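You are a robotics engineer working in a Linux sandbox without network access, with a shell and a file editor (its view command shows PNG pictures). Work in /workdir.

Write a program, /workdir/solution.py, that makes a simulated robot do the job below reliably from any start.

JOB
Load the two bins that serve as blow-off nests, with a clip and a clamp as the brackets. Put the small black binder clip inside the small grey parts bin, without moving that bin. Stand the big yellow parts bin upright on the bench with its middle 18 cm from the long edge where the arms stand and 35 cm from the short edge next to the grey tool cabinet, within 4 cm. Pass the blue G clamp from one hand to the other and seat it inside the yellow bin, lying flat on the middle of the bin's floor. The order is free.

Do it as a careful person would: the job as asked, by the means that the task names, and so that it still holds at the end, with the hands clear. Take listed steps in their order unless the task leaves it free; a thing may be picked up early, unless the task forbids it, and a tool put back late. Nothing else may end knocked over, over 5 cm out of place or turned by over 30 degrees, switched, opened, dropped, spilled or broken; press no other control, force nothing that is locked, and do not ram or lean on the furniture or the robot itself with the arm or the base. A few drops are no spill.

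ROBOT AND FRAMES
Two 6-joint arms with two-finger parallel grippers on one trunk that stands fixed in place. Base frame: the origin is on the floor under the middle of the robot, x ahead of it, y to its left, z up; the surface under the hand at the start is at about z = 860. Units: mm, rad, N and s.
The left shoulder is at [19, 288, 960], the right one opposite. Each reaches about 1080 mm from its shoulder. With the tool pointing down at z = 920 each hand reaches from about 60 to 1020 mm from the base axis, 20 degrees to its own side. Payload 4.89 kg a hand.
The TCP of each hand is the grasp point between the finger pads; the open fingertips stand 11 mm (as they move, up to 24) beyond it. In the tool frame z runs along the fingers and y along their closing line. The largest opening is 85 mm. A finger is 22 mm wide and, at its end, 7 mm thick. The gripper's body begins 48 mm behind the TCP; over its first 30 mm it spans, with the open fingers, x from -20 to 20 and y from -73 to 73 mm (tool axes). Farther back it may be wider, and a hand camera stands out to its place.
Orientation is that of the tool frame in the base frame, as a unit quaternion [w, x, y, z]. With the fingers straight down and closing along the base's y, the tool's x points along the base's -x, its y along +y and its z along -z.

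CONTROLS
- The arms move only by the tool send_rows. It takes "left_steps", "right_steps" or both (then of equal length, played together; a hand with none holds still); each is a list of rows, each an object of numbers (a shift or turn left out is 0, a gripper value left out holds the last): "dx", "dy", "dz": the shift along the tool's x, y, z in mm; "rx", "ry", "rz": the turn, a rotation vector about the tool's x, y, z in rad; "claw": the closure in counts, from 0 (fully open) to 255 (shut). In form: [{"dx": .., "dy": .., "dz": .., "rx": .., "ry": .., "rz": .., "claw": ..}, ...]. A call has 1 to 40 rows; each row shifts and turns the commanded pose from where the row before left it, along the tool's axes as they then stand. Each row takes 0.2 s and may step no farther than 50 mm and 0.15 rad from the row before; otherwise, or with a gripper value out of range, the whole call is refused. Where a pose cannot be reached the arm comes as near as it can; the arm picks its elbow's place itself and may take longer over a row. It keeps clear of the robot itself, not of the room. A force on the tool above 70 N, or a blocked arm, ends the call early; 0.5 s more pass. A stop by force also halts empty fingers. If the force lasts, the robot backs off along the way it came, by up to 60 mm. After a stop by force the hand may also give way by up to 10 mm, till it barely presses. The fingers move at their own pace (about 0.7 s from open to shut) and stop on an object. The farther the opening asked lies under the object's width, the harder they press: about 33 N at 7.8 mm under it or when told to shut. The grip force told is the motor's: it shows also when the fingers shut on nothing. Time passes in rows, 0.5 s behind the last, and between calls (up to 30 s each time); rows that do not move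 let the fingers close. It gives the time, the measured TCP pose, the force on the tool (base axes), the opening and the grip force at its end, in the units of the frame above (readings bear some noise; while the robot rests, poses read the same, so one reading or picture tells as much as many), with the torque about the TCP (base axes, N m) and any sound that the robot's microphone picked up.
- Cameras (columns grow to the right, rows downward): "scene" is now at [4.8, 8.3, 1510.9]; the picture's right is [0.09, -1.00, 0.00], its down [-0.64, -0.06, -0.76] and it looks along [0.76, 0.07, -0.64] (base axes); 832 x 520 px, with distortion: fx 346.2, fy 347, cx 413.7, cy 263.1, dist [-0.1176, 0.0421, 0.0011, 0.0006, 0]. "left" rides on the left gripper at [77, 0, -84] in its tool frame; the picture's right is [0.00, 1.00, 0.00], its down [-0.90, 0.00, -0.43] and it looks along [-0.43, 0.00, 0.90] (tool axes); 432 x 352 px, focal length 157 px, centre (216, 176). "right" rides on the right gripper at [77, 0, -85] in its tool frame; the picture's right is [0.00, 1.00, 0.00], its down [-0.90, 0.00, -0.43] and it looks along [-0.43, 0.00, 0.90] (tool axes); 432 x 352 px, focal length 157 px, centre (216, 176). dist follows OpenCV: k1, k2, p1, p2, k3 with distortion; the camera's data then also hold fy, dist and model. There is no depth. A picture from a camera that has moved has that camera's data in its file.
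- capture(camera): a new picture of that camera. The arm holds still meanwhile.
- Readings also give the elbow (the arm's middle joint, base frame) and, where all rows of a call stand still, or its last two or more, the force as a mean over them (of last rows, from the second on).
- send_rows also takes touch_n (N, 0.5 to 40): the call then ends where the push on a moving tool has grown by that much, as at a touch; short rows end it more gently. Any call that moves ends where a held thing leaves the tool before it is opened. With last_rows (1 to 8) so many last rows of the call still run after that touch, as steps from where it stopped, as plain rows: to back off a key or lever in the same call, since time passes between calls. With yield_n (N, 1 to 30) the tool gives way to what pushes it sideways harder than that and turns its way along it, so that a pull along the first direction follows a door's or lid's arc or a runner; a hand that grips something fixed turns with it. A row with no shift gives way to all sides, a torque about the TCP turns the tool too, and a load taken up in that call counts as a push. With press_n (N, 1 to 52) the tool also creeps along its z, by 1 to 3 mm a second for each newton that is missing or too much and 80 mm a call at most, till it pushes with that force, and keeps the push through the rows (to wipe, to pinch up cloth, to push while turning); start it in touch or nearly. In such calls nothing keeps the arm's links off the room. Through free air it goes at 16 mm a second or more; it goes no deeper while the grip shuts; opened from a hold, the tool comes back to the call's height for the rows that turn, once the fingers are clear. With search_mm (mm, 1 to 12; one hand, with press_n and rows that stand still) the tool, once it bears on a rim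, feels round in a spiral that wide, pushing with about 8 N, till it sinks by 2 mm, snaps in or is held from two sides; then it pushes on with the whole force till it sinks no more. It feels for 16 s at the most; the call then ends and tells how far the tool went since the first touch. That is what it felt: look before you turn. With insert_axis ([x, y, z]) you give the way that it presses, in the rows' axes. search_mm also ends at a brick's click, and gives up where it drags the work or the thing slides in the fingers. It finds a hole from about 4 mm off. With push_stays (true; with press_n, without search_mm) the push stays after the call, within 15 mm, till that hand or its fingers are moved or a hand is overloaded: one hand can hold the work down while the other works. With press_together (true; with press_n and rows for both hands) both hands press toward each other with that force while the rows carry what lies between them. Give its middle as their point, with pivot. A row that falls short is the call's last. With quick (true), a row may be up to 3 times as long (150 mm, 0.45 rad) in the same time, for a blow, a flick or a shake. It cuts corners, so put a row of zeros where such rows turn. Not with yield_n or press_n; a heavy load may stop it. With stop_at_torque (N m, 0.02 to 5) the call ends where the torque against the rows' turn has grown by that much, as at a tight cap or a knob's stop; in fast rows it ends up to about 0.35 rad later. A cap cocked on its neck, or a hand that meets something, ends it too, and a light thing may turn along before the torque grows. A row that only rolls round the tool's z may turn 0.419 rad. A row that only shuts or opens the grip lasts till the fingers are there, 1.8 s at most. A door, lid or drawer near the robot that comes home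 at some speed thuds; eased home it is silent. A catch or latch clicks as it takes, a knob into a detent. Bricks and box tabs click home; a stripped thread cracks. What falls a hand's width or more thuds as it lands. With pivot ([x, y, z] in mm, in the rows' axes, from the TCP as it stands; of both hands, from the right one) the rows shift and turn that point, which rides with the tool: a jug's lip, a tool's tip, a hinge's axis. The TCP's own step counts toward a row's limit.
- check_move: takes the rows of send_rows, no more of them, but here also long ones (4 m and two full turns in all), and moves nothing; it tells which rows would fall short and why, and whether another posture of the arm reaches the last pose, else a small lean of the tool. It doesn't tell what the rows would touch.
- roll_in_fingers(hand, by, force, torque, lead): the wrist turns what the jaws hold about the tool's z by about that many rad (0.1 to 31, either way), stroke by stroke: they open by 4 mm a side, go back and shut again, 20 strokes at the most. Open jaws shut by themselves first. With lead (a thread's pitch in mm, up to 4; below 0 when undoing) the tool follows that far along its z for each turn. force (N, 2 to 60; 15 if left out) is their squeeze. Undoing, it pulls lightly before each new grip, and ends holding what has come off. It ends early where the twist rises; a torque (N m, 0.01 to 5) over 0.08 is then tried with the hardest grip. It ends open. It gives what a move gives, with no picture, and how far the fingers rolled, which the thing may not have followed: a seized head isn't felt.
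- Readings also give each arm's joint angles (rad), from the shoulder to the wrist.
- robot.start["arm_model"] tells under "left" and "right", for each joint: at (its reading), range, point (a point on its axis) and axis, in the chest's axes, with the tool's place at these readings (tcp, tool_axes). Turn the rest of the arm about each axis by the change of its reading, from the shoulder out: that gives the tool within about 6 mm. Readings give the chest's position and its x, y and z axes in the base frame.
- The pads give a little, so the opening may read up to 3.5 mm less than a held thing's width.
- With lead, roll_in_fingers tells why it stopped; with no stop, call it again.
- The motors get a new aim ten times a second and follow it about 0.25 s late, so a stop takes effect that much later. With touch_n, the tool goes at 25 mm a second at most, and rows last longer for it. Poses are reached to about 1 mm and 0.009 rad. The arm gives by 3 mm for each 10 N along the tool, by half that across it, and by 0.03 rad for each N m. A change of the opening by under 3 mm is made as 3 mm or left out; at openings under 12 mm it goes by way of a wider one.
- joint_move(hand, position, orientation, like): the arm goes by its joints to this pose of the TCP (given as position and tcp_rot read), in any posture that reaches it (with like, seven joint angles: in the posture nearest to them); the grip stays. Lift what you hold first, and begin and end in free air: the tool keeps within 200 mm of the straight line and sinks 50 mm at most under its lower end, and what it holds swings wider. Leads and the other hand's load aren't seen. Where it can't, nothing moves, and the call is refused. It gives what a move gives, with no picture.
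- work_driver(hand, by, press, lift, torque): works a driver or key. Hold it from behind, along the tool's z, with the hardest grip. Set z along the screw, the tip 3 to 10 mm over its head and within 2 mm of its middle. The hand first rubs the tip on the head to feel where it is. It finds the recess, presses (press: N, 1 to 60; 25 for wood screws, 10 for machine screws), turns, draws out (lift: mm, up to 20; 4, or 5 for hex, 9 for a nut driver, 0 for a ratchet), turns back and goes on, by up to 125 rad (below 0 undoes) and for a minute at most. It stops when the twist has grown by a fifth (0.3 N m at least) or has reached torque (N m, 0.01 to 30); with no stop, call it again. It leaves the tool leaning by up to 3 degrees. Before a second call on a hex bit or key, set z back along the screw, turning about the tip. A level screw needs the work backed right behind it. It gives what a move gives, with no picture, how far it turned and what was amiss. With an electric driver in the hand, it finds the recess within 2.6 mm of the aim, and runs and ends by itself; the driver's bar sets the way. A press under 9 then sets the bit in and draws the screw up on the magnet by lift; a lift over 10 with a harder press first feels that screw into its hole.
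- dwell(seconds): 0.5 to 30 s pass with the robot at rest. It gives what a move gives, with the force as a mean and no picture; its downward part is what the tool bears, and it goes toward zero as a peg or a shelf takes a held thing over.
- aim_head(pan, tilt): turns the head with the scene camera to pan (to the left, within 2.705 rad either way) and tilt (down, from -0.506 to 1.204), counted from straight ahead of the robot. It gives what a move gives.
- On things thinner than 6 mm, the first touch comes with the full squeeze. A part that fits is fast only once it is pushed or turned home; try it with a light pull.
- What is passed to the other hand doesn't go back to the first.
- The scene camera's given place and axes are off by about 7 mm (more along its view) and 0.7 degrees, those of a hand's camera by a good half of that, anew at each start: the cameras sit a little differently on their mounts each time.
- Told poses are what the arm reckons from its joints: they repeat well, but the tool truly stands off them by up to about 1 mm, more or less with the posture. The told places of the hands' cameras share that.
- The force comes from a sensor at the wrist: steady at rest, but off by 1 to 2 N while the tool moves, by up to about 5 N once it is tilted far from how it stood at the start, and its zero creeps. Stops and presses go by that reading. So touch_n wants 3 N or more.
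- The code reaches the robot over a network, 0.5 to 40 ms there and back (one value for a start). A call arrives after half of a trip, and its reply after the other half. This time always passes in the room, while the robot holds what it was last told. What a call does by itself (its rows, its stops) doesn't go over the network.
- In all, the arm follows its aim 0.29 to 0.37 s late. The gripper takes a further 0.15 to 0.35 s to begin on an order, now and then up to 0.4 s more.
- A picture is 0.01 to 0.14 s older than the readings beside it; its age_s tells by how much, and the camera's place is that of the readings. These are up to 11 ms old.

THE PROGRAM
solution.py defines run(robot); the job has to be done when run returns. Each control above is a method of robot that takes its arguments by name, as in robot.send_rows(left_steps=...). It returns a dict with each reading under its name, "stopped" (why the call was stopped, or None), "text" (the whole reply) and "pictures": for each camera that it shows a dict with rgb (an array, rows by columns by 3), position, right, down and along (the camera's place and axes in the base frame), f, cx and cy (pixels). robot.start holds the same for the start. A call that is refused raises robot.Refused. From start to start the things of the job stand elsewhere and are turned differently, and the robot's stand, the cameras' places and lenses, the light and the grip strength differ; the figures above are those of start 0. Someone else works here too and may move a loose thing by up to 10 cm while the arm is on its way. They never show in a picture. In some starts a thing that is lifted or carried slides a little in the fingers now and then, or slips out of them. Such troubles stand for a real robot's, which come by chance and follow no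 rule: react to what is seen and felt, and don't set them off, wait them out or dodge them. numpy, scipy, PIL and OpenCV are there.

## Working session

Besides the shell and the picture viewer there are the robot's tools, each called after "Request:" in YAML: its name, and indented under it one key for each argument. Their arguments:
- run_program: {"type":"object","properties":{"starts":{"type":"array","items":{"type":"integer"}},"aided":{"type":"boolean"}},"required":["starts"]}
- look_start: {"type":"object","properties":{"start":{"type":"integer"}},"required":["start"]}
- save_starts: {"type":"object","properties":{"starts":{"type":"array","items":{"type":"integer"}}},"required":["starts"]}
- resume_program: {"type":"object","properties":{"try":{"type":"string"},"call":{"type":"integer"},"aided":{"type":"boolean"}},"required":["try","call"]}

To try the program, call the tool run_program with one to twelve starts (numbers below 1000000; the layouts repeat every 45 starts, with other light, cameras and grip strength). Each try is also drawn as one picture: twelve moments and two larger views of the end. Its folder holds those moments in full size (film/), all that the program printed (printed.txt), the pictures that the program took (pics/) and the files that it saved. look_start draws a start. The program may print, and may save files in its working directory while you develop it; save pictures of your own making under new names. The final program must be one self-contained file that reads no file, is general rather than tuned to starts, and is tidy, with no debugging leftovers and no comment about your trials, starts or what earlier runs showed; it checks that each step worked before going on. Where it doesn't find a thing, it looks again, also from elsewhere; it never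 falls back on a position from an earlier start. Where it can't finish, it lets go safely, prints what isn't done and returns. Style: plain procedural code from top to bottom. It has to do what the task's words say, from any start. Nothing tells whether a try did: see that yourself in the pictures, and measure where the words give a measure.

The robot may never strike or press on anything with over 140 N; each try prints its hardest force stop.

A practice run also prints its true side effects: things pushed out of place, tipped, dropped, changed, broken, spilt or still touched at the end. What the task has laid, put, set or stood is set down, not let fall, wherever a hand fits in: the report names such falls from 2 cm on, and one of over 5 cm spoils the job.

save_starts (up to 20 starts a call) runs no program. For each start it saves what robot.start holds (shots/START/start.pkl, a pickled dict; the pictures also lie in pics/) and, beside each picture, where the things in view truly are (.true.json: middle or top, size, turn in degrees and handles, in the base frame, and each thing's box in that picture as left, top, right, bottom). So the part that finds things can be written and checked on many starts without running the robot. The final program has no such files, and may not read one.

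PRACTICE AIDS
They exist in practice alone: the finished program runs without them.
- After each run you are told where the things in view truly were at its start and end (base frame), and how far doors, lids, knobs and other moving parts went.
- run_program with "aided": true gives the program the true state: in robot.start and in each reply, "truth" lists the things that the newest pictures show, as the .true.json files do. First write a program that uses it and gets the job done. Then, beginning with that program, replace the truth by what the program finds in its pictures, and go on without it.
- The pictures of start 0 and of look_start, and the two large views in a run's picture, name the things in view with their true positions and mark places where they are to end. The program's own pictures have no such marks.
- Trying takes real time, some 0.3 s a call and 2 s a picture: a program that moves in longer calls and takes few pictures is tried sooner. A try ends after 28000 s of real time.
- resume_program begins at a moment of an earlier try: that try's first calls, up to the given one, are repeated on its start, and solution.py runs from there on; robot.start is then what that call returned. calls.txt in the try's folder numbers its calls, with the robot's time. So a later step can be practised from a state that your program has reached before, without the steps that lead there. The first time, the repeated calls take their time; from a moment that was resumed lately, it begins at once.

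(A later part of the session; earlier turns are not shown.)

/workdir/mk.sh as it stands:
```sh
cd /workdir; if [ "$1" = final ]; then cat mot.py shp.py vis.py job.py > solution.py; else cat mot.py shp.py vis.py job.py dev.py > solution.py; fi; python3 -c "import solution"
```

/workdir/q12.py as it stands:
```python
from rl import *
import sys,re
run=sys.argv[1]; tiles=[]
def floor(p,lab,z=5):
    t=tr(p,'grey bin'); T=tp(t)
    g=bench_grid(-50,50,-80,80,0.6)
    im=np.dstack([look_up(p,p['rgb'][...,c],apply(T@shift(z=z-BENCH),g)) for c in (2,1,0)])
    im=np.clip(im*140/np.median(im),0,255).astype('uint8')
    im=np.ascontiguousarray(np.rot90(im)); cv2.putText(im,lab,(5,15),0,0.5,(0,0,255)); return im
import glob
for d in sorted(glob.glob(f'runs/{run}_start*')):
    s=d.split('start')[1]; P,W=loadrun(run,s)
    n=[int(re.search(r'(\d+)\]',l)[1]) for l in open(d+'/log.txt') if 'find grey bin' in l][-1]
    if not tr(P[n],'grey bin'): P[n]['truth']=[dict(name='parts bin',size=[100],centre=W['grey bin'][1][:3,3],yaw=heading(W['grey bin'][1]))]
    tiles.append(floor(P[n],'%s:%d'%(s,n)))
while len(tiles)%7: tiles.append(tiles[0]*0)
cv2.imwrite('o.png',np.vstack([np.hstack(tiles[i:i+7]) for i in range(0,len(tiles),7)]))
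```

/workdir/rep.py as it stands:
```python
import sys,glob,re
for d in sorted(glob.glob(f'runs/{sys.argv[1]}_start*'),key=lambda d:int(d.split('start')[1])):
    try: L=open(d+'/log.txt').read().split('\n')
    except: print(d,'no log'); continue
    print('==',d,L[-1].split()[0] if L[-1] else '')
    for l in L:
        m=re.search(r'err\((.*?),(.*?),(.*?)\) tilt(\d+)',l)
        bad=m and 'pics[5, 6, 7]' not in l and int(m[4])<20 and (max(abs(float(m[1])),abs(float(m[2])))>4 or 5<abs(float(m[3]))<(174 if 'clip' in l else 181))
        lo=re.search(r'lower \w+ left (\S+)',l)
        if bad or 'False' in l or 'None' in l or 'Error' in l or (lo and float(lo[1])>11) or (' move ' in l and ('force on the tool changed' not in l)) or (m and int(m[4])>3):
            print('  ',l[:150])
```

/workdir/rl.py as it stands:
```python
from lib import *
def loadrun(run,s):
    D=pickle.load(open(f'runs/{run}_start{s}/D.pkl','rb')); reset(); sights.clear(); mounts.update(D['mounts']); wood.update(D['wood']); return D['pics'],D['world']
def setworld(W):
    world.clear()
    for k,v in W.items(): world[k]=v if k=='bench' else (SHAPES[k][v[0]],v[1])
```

Request:
run_program:
  starts: [98,188,117,90,96,118,97]
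  aided: true

```text
start 98: the program ran to its end; ended at 139 s after 49 calls; force stops 0; side effects: none; picture: runs/019_start98/film.png
truly, at the start (base frame, mm): binder clip middle [509.0, 76.0, 868.0], turned 5.0 degrees; parts bin middle [903.0, -229.0, 897.0], turned 91.0 degrees; parts bin middle [474.0, -177.0, 922.0], turned 135.0 degrees; workbench front strip top [460.0, 450.0, 860.0], turned -90.0 degrees; g clamp middle [494.0, 379.0, 873.0], turned 28.0 degrees
truly, at the end (base frame, mm): binder clip middle [935.0, -216.0, 872.0], turned -13.0 degrees; parts bin middle [903.0, -229.0, 897.0], turned 91.0 degrees; parts bin middle [474.0, -177.0, 922.0], turned 135.0 degrees; workbench front strip top [460.0, 450.0, 860.0], turned -90.0 degrees; g clamp middle [494.0, 379.0, 873.0], turned 28.0 degrees; yellow disc left wing middle [626.0, -159.0, 861.0], turned to -0.0 degrees (shut 0.0, open 50.0); yellow scoring disc middle [657.0, -170.0, 861.0], turned 110.0 degrees; light test card middle [635.0, 780.0, 860.0], its own corners [[608.0, 823.0, 860.0], [614.0, 733.0, 860.0], [662.0, 737.0, 860.0], [656.0, 827.0, 860.0]], 100% lying open; yellow disc right tip middle [655.0, -125.0, 861.0], turned to -0.0 degrees (shut 0.0, open 50.0); yellow disc right wing middle [674.0, -141.0, 861.0], turned to -0.0 degrees (shut 0.0, open 50.0)
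truly, parts that move: yellow disc right tip turns from 0 (shut) to 50 (open) degrees: -0 at the start, -0 to -0 on the way, -0 at the end; yellow disc right wing turns from 0 (shut) to 50 (open) degrees: -0 at the start, -0 to -0 on the way, -0 at the end; blue disc right wing turns from 0 (shut) to 50 (open) degrees: -0 at the start, -0 to -0 on the way, -0 at the end; blue disc left wing turns from 0 (shut) to 50 (open) degrees: -0 at the start, -0 to -0 on the way, -0 at the end; blue disc right tip turns from 0 (shut) to 50 (open) degrees: -0 at the start, -0 to -0 on the way, -0 at the end; blue disc left tip turns from 0 (shut) to 50 (open) degrees: -0 at the start, -0 to -0 on the way, -0 at the end; right anvil wheel turns from 0 (shut) to 360 (open) degrees: -0 at the start, -0 to -0 on the way, -0 at the end; hand wheel turns from 0 (shut) to 360 (open) degrees: -0 at the start, -0 to -0 on the way, -0 at the end

start 188: the program ran to its end; ended at 142 s after 49 calls; force stops 0; side effects: none; picture: runs/019_start188/film.png
truly, at the start (base frame, mm): binder clip middle [509.0, 76.0, 868.0], turned 5.0 degrees; parts bin middle [903.0, -229.0, 897.0], turned 91.0 degrees; parts bin middle [474.0, -177.0, 922.0], turned 135.0 degrees; workbench front strip top [460.0, 450.0, 860.0], turned -90.0 degrees; g clamp middle [494.0, 379.0, 873.0], turned 28.0 degrees; blue scoring disc middle [651.0, 132.0, 861.0], turned -50.0 degrees; blue disc right wing middle [645.0, 99.0, 861.0], turned to -0.0 degrees (shut 0.0, open 50.0); small hex key middle [641.0, 69.0, 861.0], turned -75.0 degrees; blue disc right tip middle [669.0, 90.0, 861.0], turned to -0.0 degrees (shut 0.0, open 50.0); blue disc left wing middle [685.0, 131.0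, 861.0], turned to -0.0 degrees (shut 0.0, open 50.0); blue disc left tip middle [689.0, 106.0, 861.0], turned to -0.0 degrees (shut 0.0, open 50.0)
truly, at the end (base frame, mm): binder clip middle [931.0, -217.0, 872.0], turned -12.0 degrees; parts bin middle [903.0, -229.0, 897.0], turned 91.0 degrees; parts bin middle [474.0, -177.0, 922.0], turned 135.0 degrees; workbench front strip top [460.0, 450.0, 860.0], turned -90.0 degrees; g clamp middle [494.0, 379.0, 873.0], turned 28.0 degrees; yellow scoring disc middle [657.0, -170.0, 861.0], turned 110.0 degrees; light test card middle [635.0, 780.0, 860.0], its own corners [[608.0, 823.0, 860.0], [614.0, 733.0, 860.0], [662.0, 737.0, 860.0], [656.0, 827.0, 860.0]], 100% lying open; yellow disc right tip middle [655.0, -125.0, 861.0], turned to -0.0 degrees (shut 0.0, open 50.0); yellow disc right wing middle [674.0, -141.0, 861.0], turned to -0.0 degrees (shut 0.0, open 50.0)
truly, parts that move: blue disc right wing turns from 0 (shut) to 50 (open) degrees: -0 at the start, -0 to -0 on the way, -0 at the end; blue disc right tip turns from 0 (shut) to 50 (open) degrees: -0 at the start, -0 to -0 on the way, -0 at the end; blue disc left wing turns from 0 (shut) to 50 (open) degrees: -0 at the start, -0 to -0 on the way, -0 at the end; blue disc left tip turns from 0 (shut) to 50 (open) degrees: -0 at the start, -0 to -0 on the way, -0 at the end; yellow disc left wing turns from 0 (shut) to 50 (open) degrees: -0 at the start, -0 to -0 on the way, -0 at the end; yellow disc left tip turns from 0 (shut) to 50 (open) degrees: -0 at the start, -0 to -0 on the way, -0 at the end; yellow disc right tip turns from 0 (shut) to 50 (open) degrees: -0 at the start, -0 to -0 on the way, -0 at the end; yellow disc right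 wing turns from 0 (shut) to 50 (open) degrees: -0 at the start, -0 to -0 on the way, -0 at the end

start 117: the program ran to its end; ended at 148 s after 52 calls; force stops 0; side effects: none; picture: runs/019_start117/film.png
truly, at the start (base frame, mm): binder clip middle [589.0, 200.0, 868.0], turned -54.0 degrees; parts bin middle [875.0, -263.0, 897.0], turned 0.0 degrees; parts bin middle [480.0, -225.0, 922.0], turned -115.0 degrees; workbench front strip top [510.0, 500.0, 860.0], turned -90.0 degrees; g clamp middle [471.0, 375.0, 873.0], turned 128.0 degrees; yellow disc left wing middle [676.0, -109.0, 861.0], turned to -0.0 degrees (shut 0.0, open 50.0); small hex key middle [691.0, 119.0, 861.0], turned -75.0 degrees; yellow disc left tip middle [680.0, -84.0, 861.0], turned to -0.0 degrees (shut 0.0, open 50.0); blue disc right wing middle [695.0, 149.0, 861.0], turned to -0.0 degrees (shut 0.0, open 50.0); blue scoring disc middle [701.0, 182.0, 861.0], turned -50.0 degrees
truly, at the end (base frame, mm): binder clip middle [861.0, -302.0, 872.0], turned 99.0 degrees; parts bin middle [875.0, -263.0, 897.0], turned 0.0 degrees; parts bin middle [480.0, -225.0, 922.0], turned -115.0 degrees; workbench front strip top [510.0, 500.0, 860.0], turned -90.0 degrees; g clamp middle [471.0, 375.0, 873.0], turned 128.0 degrees
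truly, parts that move: yellow disc left wing turns from 0 (shut) to 50 (open) degrees: -0 at the start, -0 to -0 on the way, -0 at the end; yellow disc left tip turns from 0 (shut) to 50 (open) degrees: -0 at the start, -0 to -0 on the way, -0 at the end; blue disc right wing turns from 0 (shut) to 50 (open) degrees: -0 at the start, -0 to -0 on the way, -0 at the end; blue disc right tip turns from 0 (shut) to 50 (open) degrees: -0 at the start, -0 to -0 on the way, -0 at the end; blue disc left wing turns from 0 (shut) to 50 (open) degrees: -0 at the start, -0 to -0 on the way, -0 at the end; blue disc left tip turns from 0 (shut) to 50 (open) degrees: -0 at the start, -0 to -0 on the way, -0 at the end; hand wheel turns from 0 (shut) to 360 (open) degrees: -0 at the start, -0 to -0 on the way, -0 at the end; right anvil wheel turns from 0 (shut) to 360 (open) degrees: -0 at the start, -0 to -0 on the way, -0 at the end

start 90: the program ran to its end; ended at 137 s after 49 calls; force stops 0; side effects: none; picture: runs/019_start90/film.png
truly, at the start (base frame, mm): binder clip middle [398.0, 11.0, 868.0], turned -105.0 degrees; parts bin middle [825.0, -263.0, 897.0], turned 0.0 degrees; parts bin middle [466.0, -171.0, 922.0], turned -169.0 degrees; workbench front strip top [460.0, 500.0, 860.0], turned -90.0 degrees; g clamp middle [476.0, 394.0, 873.0], turned -35.0 degrees
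truly, at the end (base frame, mm): binder clip middle [840.0, -311.0, 872.0], turned -121.0 degrees; parts bin middle [825.0, -263.0, 897.0], turned 0.0 degrees; parts bin middle [466.0, -171.0, 922.0], turned -169.0 degrees; workbench front strip top [460.0, 500.0, 860.0], turned -90.0 degrees; g clamp middle [476.0, 394.0, 873.0], turned -35.0 degrees; yellow disc left wing middle [626.0, -109.0, 861.0], turned to -0.0 degrees (shut 0.0, open 50.0); light test card middle [635.0, 830.0, 860.0], its own corners [[608.0, 873.0, 860.0], [614.0, 783.0, 860.0], [662.0, 787.0, 860.0], [656.0, 877.0, 860.0]], 100% lying open; yellow scoring disc middle [657.0, -120.0, 861.0], turned 110.0 degrees
truly, parts that move: yellow disc left wing turns from 0 (shut) to 50 (open) degrees: -0 at the start, -0 to -0 on the way, -0 at the end; blue disc right wing turns from 0 (shut) to 50 (open) degrees: -0 at the start, -0 to -0 on the way, -0 at the end; blue disc right tip turns from 0 (shut) to 50 (open) degrees: -0 at the start, -0 to -0 on the way, -0 at the end; blue disc left wing turns from 0 (shut) to 50 (open) degrees: -0 at the start, -0 to -0 on the way, -0 at the end; blue disc left tip turns from 0 (shut) to 50 (open) degrees: -0 at the start, -0 to -0 on the way, -0 at the end; hand wheel turns from 0 (shut) to 360 (open) degrees: -0 at the start, -0 to -0 on the way, -0 at the end; right anvil wheel turns from 0 (shut) to 360 (open) degrees: -0 at the start, -0 to -0 on the way, -0 at the end; yellow disc left tip turns from 0 (shut) to 50 (open) degrees: -0 at the start, -0 to -0 on the way, -0 at the end

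start 96: the program ran to its end; ended at 242 s after 85 calls; force stops 0; side effects: none; picture: runs/019_start96/film.png
truly, at the start (base frame, mm): binder clip middle [574.0, 169.0, 868.0], turned -4.0 degrees; parts bin middle [698.0, -258.0, 897.0], turned -87.0 degrees; parts bin middle [516.0, -221.0, 922.0], turned 178.0 degrees; workbench front strip top [460.0, 500.0, 860.0], turned -90.0 degrees; g clamp middle [517.0, 488.0, 873.0], turned -72.0 degrees; blue scoring disc middle [651.0, 181.0, 861.0], turned -50.0 degrees; blue disc right wing middle [645.0, 148.0, 861.0], turned to -0.0 degrees (shut 0.0, open 50.0); small hex key middle [642.0, 119.0, 861.0], turned -75.0 degrees; blue disc left wing middle [685.0, 181.0, 861.0], turned to -0.0 degrees (shut 0.0, open 50.0); blue disc right tip middle [669.0, 140.0, 861.0], turned to -0.0 degrees (shut 0.0, open 50.0); blue disc left tip middle [689.0, 156.0, 861.0], turned to -0.0 degrees (shut 0.0, open 50.0); hand wheel middle [868.0, 225.0, 982.0], turned to -0.0 degrees (shut 0.0, open 360.0)
truly, at the end (base frame, mm): binder clip middle [680.0, -257.0, 872.0], turned -62.0 degrees; parts bin middle [698.0, -258.0, 897.0], turned -87.0 degrees; parts bin middle [516.0, -221.0, 922.0], turned 178.0 degrees; workbench front strip top [460.0, 500.0, 860.0], turned -90.0 degrees; g clamp middle [517.0, 488.0, 873.0], turned -72.0 degrees; yellow disc left wing middle [626.0, -109.0, 861.0], turned to -0.0 degrees (shut 0.0, open 50.0); yellow scoring disc middle [657.0, -120.0, 861.0], turned 110.0 degrees; light test card middle [635.0, 830.0, 860.0], its own corners [[608.0, 873.0, 860.0], [614.0, 783.0, 860.0], [662.0, 787.0, 860.0], [656.0, 876.0, 860.0]], 100% lying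 open
truly, parts that move: blue disc right wing turns from 0 (shut) to 50 (open) degrees: -0 at the start, -0 to -0 on the way, -0 at the end; blue disc left wing turns from 0 (shut) to 50 (open) degrees: -0 at the start, -0 to -0 on the way, -0 at the end; blue disc right tip turns from 0 (shut) to 50 (open) degrees: -0 at the start, -0 to -0 on the way, -0 at the end; blue disc left tip turns from 0 (shut) to 50 (open) degrees: -0 at the start, -0 to -0 on the way, -0 at the end; hand wheel turns from 0 (shut) to 360 (open) degrees: -0 at the start, -0 to -0 on the way, -0 at the end; yellow disc left wing turns from 0 (shut) to 50 (open) degrees: -0 at the start, -0 to -0 on the way, -0 at the end; right anvil wheel turns from 0 (shut) to 360 (open) degrees: -0 at the start, -0 to -0 on the way, -0 at the end; yellow disc left tip turns from 0 (shut) to 50 (open) degrees: -0 at the start, -0 to -0 on the way, -0 at the end

start 118: the program ran to its end; ended at 182 s after 63 calls; force stops 0; side effects: none; picture: runs/019_start118/film.png
truly, at the start (base frame, mm): binder clip middle [605.0, 7.0, 868.0], turned -149.0 degrees; parts bin middle [817.0, -282.0, 897.0], turned 58.0 degrees; parts bin middle [491.0, -163.0, 922.0], turned 69.0 degrees; workbench front strip top [510.0, 500.0, 860.0], turned -90.0 degrees; g clamp middle [564.0, 459.0, 873.0], turned -147.0 degrees
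truly, at the end (base frame, mm): binder clip middle [855.0, -289.0, 872.0], turned -48.0 degrees; parts bin middle [817.0, -282.0, 897.0], turned 58.0 degrees; parts bin middle [491.0, -163.0, 922.0], turned 69.0 degrees; workbench front strip top [510.0, 500.0, 860.0], turned -90.0 degrees; g clamp middle [564.0, 459.0, 873.0], turned -147.0 degrees
truly, parts that move: blue disc right wing turns from 0 (shut) to 50 (open) degrees: -0 at the start, -0 to -0 on the way, -0 at the end; blue disc right tip turns from 0 (shut) to 50 (open) degrees: -0 at the start, -0 to -0 on the way, -0 at the end; blue disc left wing turns from 0 (shut) to 50 (open) degrees: -0 at the start, -0 to -0 on the way, -0 at the end; blue disc left tip turns from 0 (shut) to 50 (open) degrees: -0 at the start, -0 to -0 on the way, -0 at the end; yellow disc left tip turns from 0 (shut) to 50 (open) degrees: -0 at the start, -0 to -0 on the way, -0 at the end; hand wheel turns from 0 (shut) to 360 (open) degrees: -0 at the start, -0 to -0 on the way, -0 at the end; right anvil wheel turns from 0 (shut) to 360 (open) degrees: -0 at the start, -0 to -0 on the way, -0 at the end; yellow disc right tip turns from 0 (shut) to 50 (open) degrees: -0 at the start, -0 to -0 on the way, -0 at the end

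start 97: the program ran to its end; ended at 150 s after 49 calls; force stops 0; side effects: none; picture: runs/019_start97/film.png
truly, at the start (base frame, mm): binder clip middle [478.0, 162.0, 868.0], turned -151.0 degrees; parts bin middle [875.0, -213.0, 897.0], turned 0.0 degrees; parts bin middle [535.0, -126.0, 922.0], turned 36.0 degrees; workbench front strip top [510.0, 550.0, 860.0], turned -90.0 degrees; g clamp middle [500.0, 463.0, 873.0], turned 43.0 degrees
truly, at the end (base frame, mm): binder clip middle [858.0, -251.0, 872.0], turned 95.0 degrees; parts bin middle [875.0, -213.0, 897.0], turned 0.0 degrees; parts bin middle [535.0, -126.0, 922.0], turned 36.0 degrees; workbench front strip top [510.0, 550.0, 860.0], turned -90.0 degrees; g clamp middle [500.0, 463.0, 873.0], turned 43.0 degrees
truly, parts that move: blue disc right wing turns from 0 (shut) to 50 (open) degrees: -0 at the start, -0 to -0 on the way, -0 at the end; blue disc right tip turns from 0 (shut) to 50 (open) degrees: -0 at the start, -0 to -0 on the way, -0 at the end; blue disc left wing turns from 0 (shut) to 50 (open) degrees: -0 at the start, -0 to -0 on the way, -0 at the end; blue disc left tip turns from 0 (shut) to 50 (open) degrees: -0 at the start, -0 to -0 on the way, -0 at the end; yellow disc left tip turns from 0 (shut) to 50 (open) degrees: -0 at the start, -0 to -0 on the way, -0 at the end; yellow disc right tip turns from 0 (shut) to 50 (open) degrees: -0 at the start, -0 to -0 on the way, -0 at the end; yellow disc right wing turns from 0 (shut) to 50 (open) degrees: -0 at the start, -0 to -0 on the way, -0 at the end; yellow disc left wing turns from 0 (shut) to 50 (open) degrees: -0 at the start, -0 to -0 on the way, -0 at the end
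```

```bash
cd /workdir; python3 rep.py 019 | cut -c1-170; grep -h "put_into" runs/019_start*/log.txt | cut -c1-120; awk '$1>=55' runs/019_start96/log.txt | cut -c1-150 | head -36; python3 q12.py 019
```

```text
== runs/019_start90 133
== runs/019_start96 238
      58 find clip True pics[9] v0 (572,156,860|1) q0.94 err(-1.3,0.2,5.4) tilt0 
     113 move right to (669,-256,1001|88) off [16.6 28.3 -0.1] 0deg w0.0 F[0.2, 0.1, 0.0] stopped in row 7 (right hand): the held thing left the tool; th
     113 carry clip False w0.0 
     120 put_aside == None 
     162 still_there clip False pics[17] 
     162 pick right clip False w77.3 
== runs/019_start97 144
== runs/019_start98 133
== runs/019_start117 142
== runs/019_start118 178
      95 still_there clip False pics[11] 
      95 pick right clip False w54.1 
== runs/019_start188 142
     142 move right to (450,-330,1200|180) off [-0.7  2.3 -2. ] 0deg w85.2 F[0.4, -0.5, -0.2]  
  137 put_into clip (0,0,27|-90) lean[-0. -0.] held32 open54 at (0,-37,49|12) 
  174 put_into clip (0,0,27|-90) lean[-0. -0.] held32 open54 at (-2,-30,39|164) 
  131 put_into clip (0,0,27|90) lean[-0. -0.] held32 open54 at (-2,-25,39|-14) 
  128 put_into clip (-0,-3,28|-90) lean[ -0. -15.] held32 open54 at (1,-39,47|159) 
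  120 put_into clip (0,0,27|-90) lean[-0. -0.] held32 open54 at (-3,-27,39|176) 
  232 put_into clip (4,11,21|-23) lean[-0. -0.] held56 open78 at (5,-18,34|3) 
  136 put_into clip (0,0,27|90) lean[-0. -0.] held32 open54 at (-3,-35,47|-173) 
  128 put_into clip (0,0,27|90) lean[-0. -0.] held32 open54 at (-2,-29,39|-14) 
   55 find grey bin True pics[5, 6, 8] v0 (697,-258,860|-88) q0.99 err(0.4,-1.4,-0.5) tilt0 
   55 marks_on_grey_floor 79 
   58 find clip True pics[9] v0 (572,156,860|1) q0.94 err(-1.3,0.2,5.4) tilt0 
   88 still_there clip True pics[9, 10] v0 (573,155,860|-6) q0.89 err(0.3,-0.2,-1.9) tilt0 
   93 still_there clip True pics[9, 10, 11] v0 (573,154,860|-5) q0.95 err(0.2,-1.1,-0.8) tilt0 
   99 pick right clip True w31.8 
   99 route (573,155,919|-95) (739,-140,919|88) (739,-140,1001|88) (669,-256,1001|88) 
  113 move right to (669,-256,1001|88) off [16.6 28.3 -0.1] 0deg w0.0 F[0.2, 0.1, 0.0] stopped in row 7 (right hand): the held thing left the tool; th
  113 carry clip False w0.0 
  120 put_aside == None 
  120 put_into clip (0,0,27|-90) lean[-0. -0.] held32 open54 at (-3,-27,39|176) 
  124 find grey bin True pics[6, 8, 12] v0 (696,-258,860|-87) q0.96 err(0.0,-1.6,-0.3) tilt0 
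  124 marks_on_grey_floor 74 
  127 find yellow bin True pics[13] v0 (516,-220,860|178) q0.96 err(-0.0,-1.0,0.5) tilt0 
  129 find clip True pics[14] v0 (745,-174,860|-53) q0.92 err(-0.2,-1.3,5.0) tilt0 
  131 find clip True pics[14, 15] v0 (746,-174,860|-56) q0.91 err(0.3,-1.2,2.1) tilt0 
  157 still_there clip True pics[14, 15, 16] v0 (746,-174,860|-58) q0.96 err(0.3,-0.3,-0.0) tilt0 
  162 still_there clip False pics[17] 
  162 pick right clip False w77.3 
  168 find grey bin True pics[8, 12, 18] v0 (696,-258,860|-87) q0.98 err(-0.3,-1.6,-0.1) tilt0 
  168 marks_on_grey_floor 82 
  170 find yellow bin True pics[13, 19] v0 (516,-220,860|178) q0.96 err(0.1,-1.1,0.4) tilt0 
  173 find clip True pics[20] v0 (678,-154,860|-60) q0.98 err(-0.8,-1.3,-0.1) tilt0 
  200 still_there clip True pics[20, 21] v0 (679,-153,860|-61) q0.90 err(-1.0,-0.0,-0.6) tilt0 
  204 still_there clip True pics[20, 21, 22] v0 (679,-153,860|-60) q0.92 err(-0.7,-0.2,-0.4) tilt0 
  210 pick right clip True w57.0 
  210 route (691,-152,913|-83) (691,-152,913|-83) (691,-152,995|-83) (679,-264,995|-84) 
  217 carry clip True w57.0 
  217 still_there grey bin True pics[12, 18, 23] v0 (697,-258,860|-87) q0.94 err(-0.5,-0.7,0.2) tilt0 
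  225 lower right left 0.6 w57.0 F[0.4, -0.1, 0.3] 
  232 put_into clip (4,11,21|-23) lean[-0. -0.] held56 open78 at (5,-18,34|3) 
  237 find grey bin True pics[18, 23, 24] v0 (697,-258,860|-87) q0.95 err(-0.5,-0.9,0.0) tilt0 
  237 marks_on_grey_floor 1006 
  237 put_clip == True [72s]
  238 find grey bin True pics[23, 24, 25] v0 (697,-257,860|-87) q0.96 err(-0.6,-0.9,-0.0) tilt0 
  238 marks_on_grey_floor 994 
```

View /workdir/o.png

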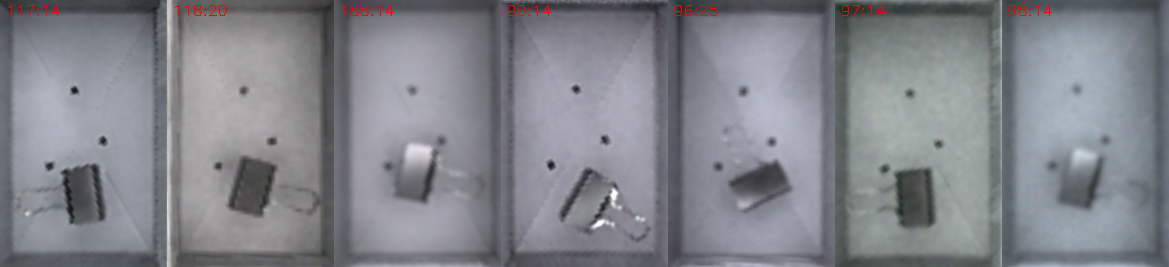

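```bash
cd /workdir && sh mk.sh final && awk 'length>120{print FILENAME": "FNR": "length}' solution.py; python3 - <<'E'
import ast,re
s=open('/workdir/solution.py').read(); t=ast.parse(s)
names=[n.name for n in t.body if isinstance(n,ast.FunctionDef)]+[x.id for n in t.body if isinstance(n,ast.Assign) for x in n.targets]
print('unused:',[n for n in names if len(re.findall(r'\b'+n+r'\b',s))<2])
print('nodoc:',[n.name for n in t.body if isinstance(n,ast.FunctionDef) and not ast.get_docstring(n)])
print(re.findall(r'.*(?:truth|open\(|pickle|print|sleep).*',s))
E
sed -n '/^# -* the job/,$p' solution.py | sed -n '1,85p'
```

```text
unused: ['run']
nodoc: ['shift', 'spin', 'turn', 'flat', 'apply', 'wrap', 'heading', 'tool', 'width', 'claw', 'can_reach', 'rows_through', 'send', 'fingers', 'block', 'project', 'bench_grid', 'vote', 'park', 'make_way_for', 'take', 'cells', 'headroom', 'reliefs_round', 'best_grip', 'holding', 'note_held', 'run']
['            print("Not done:", text)']
# ---------------------------------------------------------------- the job

TRIES = 8
GOAL = shift(180, 350)               # the yellow bin's place in the bench's frame
OFFERING = flat(160, 680, -90, 0)    # where the clamp is laid for the pass, in the bench's frame
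OVER_SCREWS = 12.0                   # a height in the grey bin that clears the small screws standing on its floor
notes = {}


def clip_grips():
    """Grips from all sides; the one across the clip's width is the firmest."""
    points = np.vstack(solid(world["clip"][0]))
    grips = []
    for yaw, lean, spare in itertools.product(np.arange(0, 360, 22.5), (0, -15, 15, -30, 30), (22, 10)):
        across = apply(turn("z", -yaw), points)[:, 1]
        held = np.ptp(across)
        x, y, _ = apply(turn("z", yaw), (-lean / 5, across.min() + held / 2, 0))
        cost, z = (0, 3) if abs(held - 32) < 0.5 else (12, 0.5)
        grips.append(grip_at(x, y, yaw, lean, held, held + spare, cost + 30 / spare, z - abs(lean) / 20))
    return grips


def clip_in_grey_bin(grip, screws):
    """A pose of the tool in the grey bin's frame that holds the clip just over the floor, clear of the screws there.

    Gives a score for the grip and that pose together, the grip, and the pose."""
    shape, T = world["grey bin"]
    load = apply(inv(grip["pose"]), skin(solid(world["clip"][0])))
    points = np.vstack([load, skin(hand_pieces(grip["held"] + PLAY))])
    around = [(world["bench"], FIXTURES)] + [(world[n][1], solid(world[n][0])) for n in {"yellow bin"} & set(world)]

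    def pose(v):
        P = flat(*v[:3]) @ turn("y", v[3]) @ DOWN
        return shift(z=OVER_SCREWS - apply(P, points)[:, 2].min()) @ P

    def room(v):
        P = pose(v)
        gaps = [gap(apply(inv(frame) @ T @ P, points), pieces) / 2.5 for frame, pieces in around]
        gaps.append(gap(apply(P, points), solid(shape)[:-1]))
        gaps.append(max(0, 1.6 * cdist(apply(P, load)[:, :2], screws).min(initial=99) - 4))
        clip = P @ inv(grip["pose"])
        fall = clip[2, 3] - OVER_SCREWS + 10 * norm(clip[:2, 2])
        strain = max(0, stretch("right", T @ P) - REACH) + max(0, twist("right", T @ P) - 165)
        return -np.sum((10 / (np.array(gaps) + 1)) ** 2) - (fall / 8) ** 2 - (strain / 2) ** 2

    fits = []
    for yaw in (0, 180):
        guesses = itertools.product(range(-16, 17, 8), range(-40, 9, 8), (yaw - 12, yaw + 12), (-18, 0, 18))
        start = max(map(np.array, guesses), key=room)
        offsets, score = climb(lambda v: room(start + v), (3, 3, 6, 6), 0.1)
        fits.append((grip["worth"] + score, grip, pose(start + offsets)))
    return max(fits, key=lambda fit: fit[0])


def put_clip(robot):
    """Put the clip in the grey bin; True once it is seen there."""
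    for tries_left in range(TRIES, -1, -1):
        if not locate(robot, "grey bin"):
            return False
        marks = marks_on_grey_floor()
        screws = notes.setdefault("marks on the empty floor", marks)
        if len(marks) > len(screws) + 120:
            return True
        if 0 < tries_left < TRIES:
            locate(robot, "yellow bin")
        if not tries_left or not locate(robot, "clip"):
            return False
        plans = [clip_in_grey_bin(grip, screws) for grip in fitting("right", "clip", clip_grips())[:8]]
        if plans:
            _, grip, pose_in_bin = max(plans, key=lambda plan: plan[0])
            if pick(robot, "right", "clip", grip):
                put_into(robot, "clip", grip, "grey bin", pose_in_bin, 15)
        else:
            spot = free_spot("clip", apply(world["bench"], (150, 400, 0)), heading(world["clip"][1]))
            if not move_thing(robot, "left", "clip", clip_grips(), spot):
                return False


def stand_bin(robot):
    """Stand the yellow bin at its place, its low front toward the cabinet; True once it is seen there."""
    goal = world["bench"] @ GOAL
    grips = [grip_at(x, 0, yaw, 0, 3, 40, z=99) for x in (73.5, -73.5) for yaw in (90, -90)]
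    for tries_left in range(TRIES, -1, -1):
        if not locate(robot, "yellow bin"):
            return False
```

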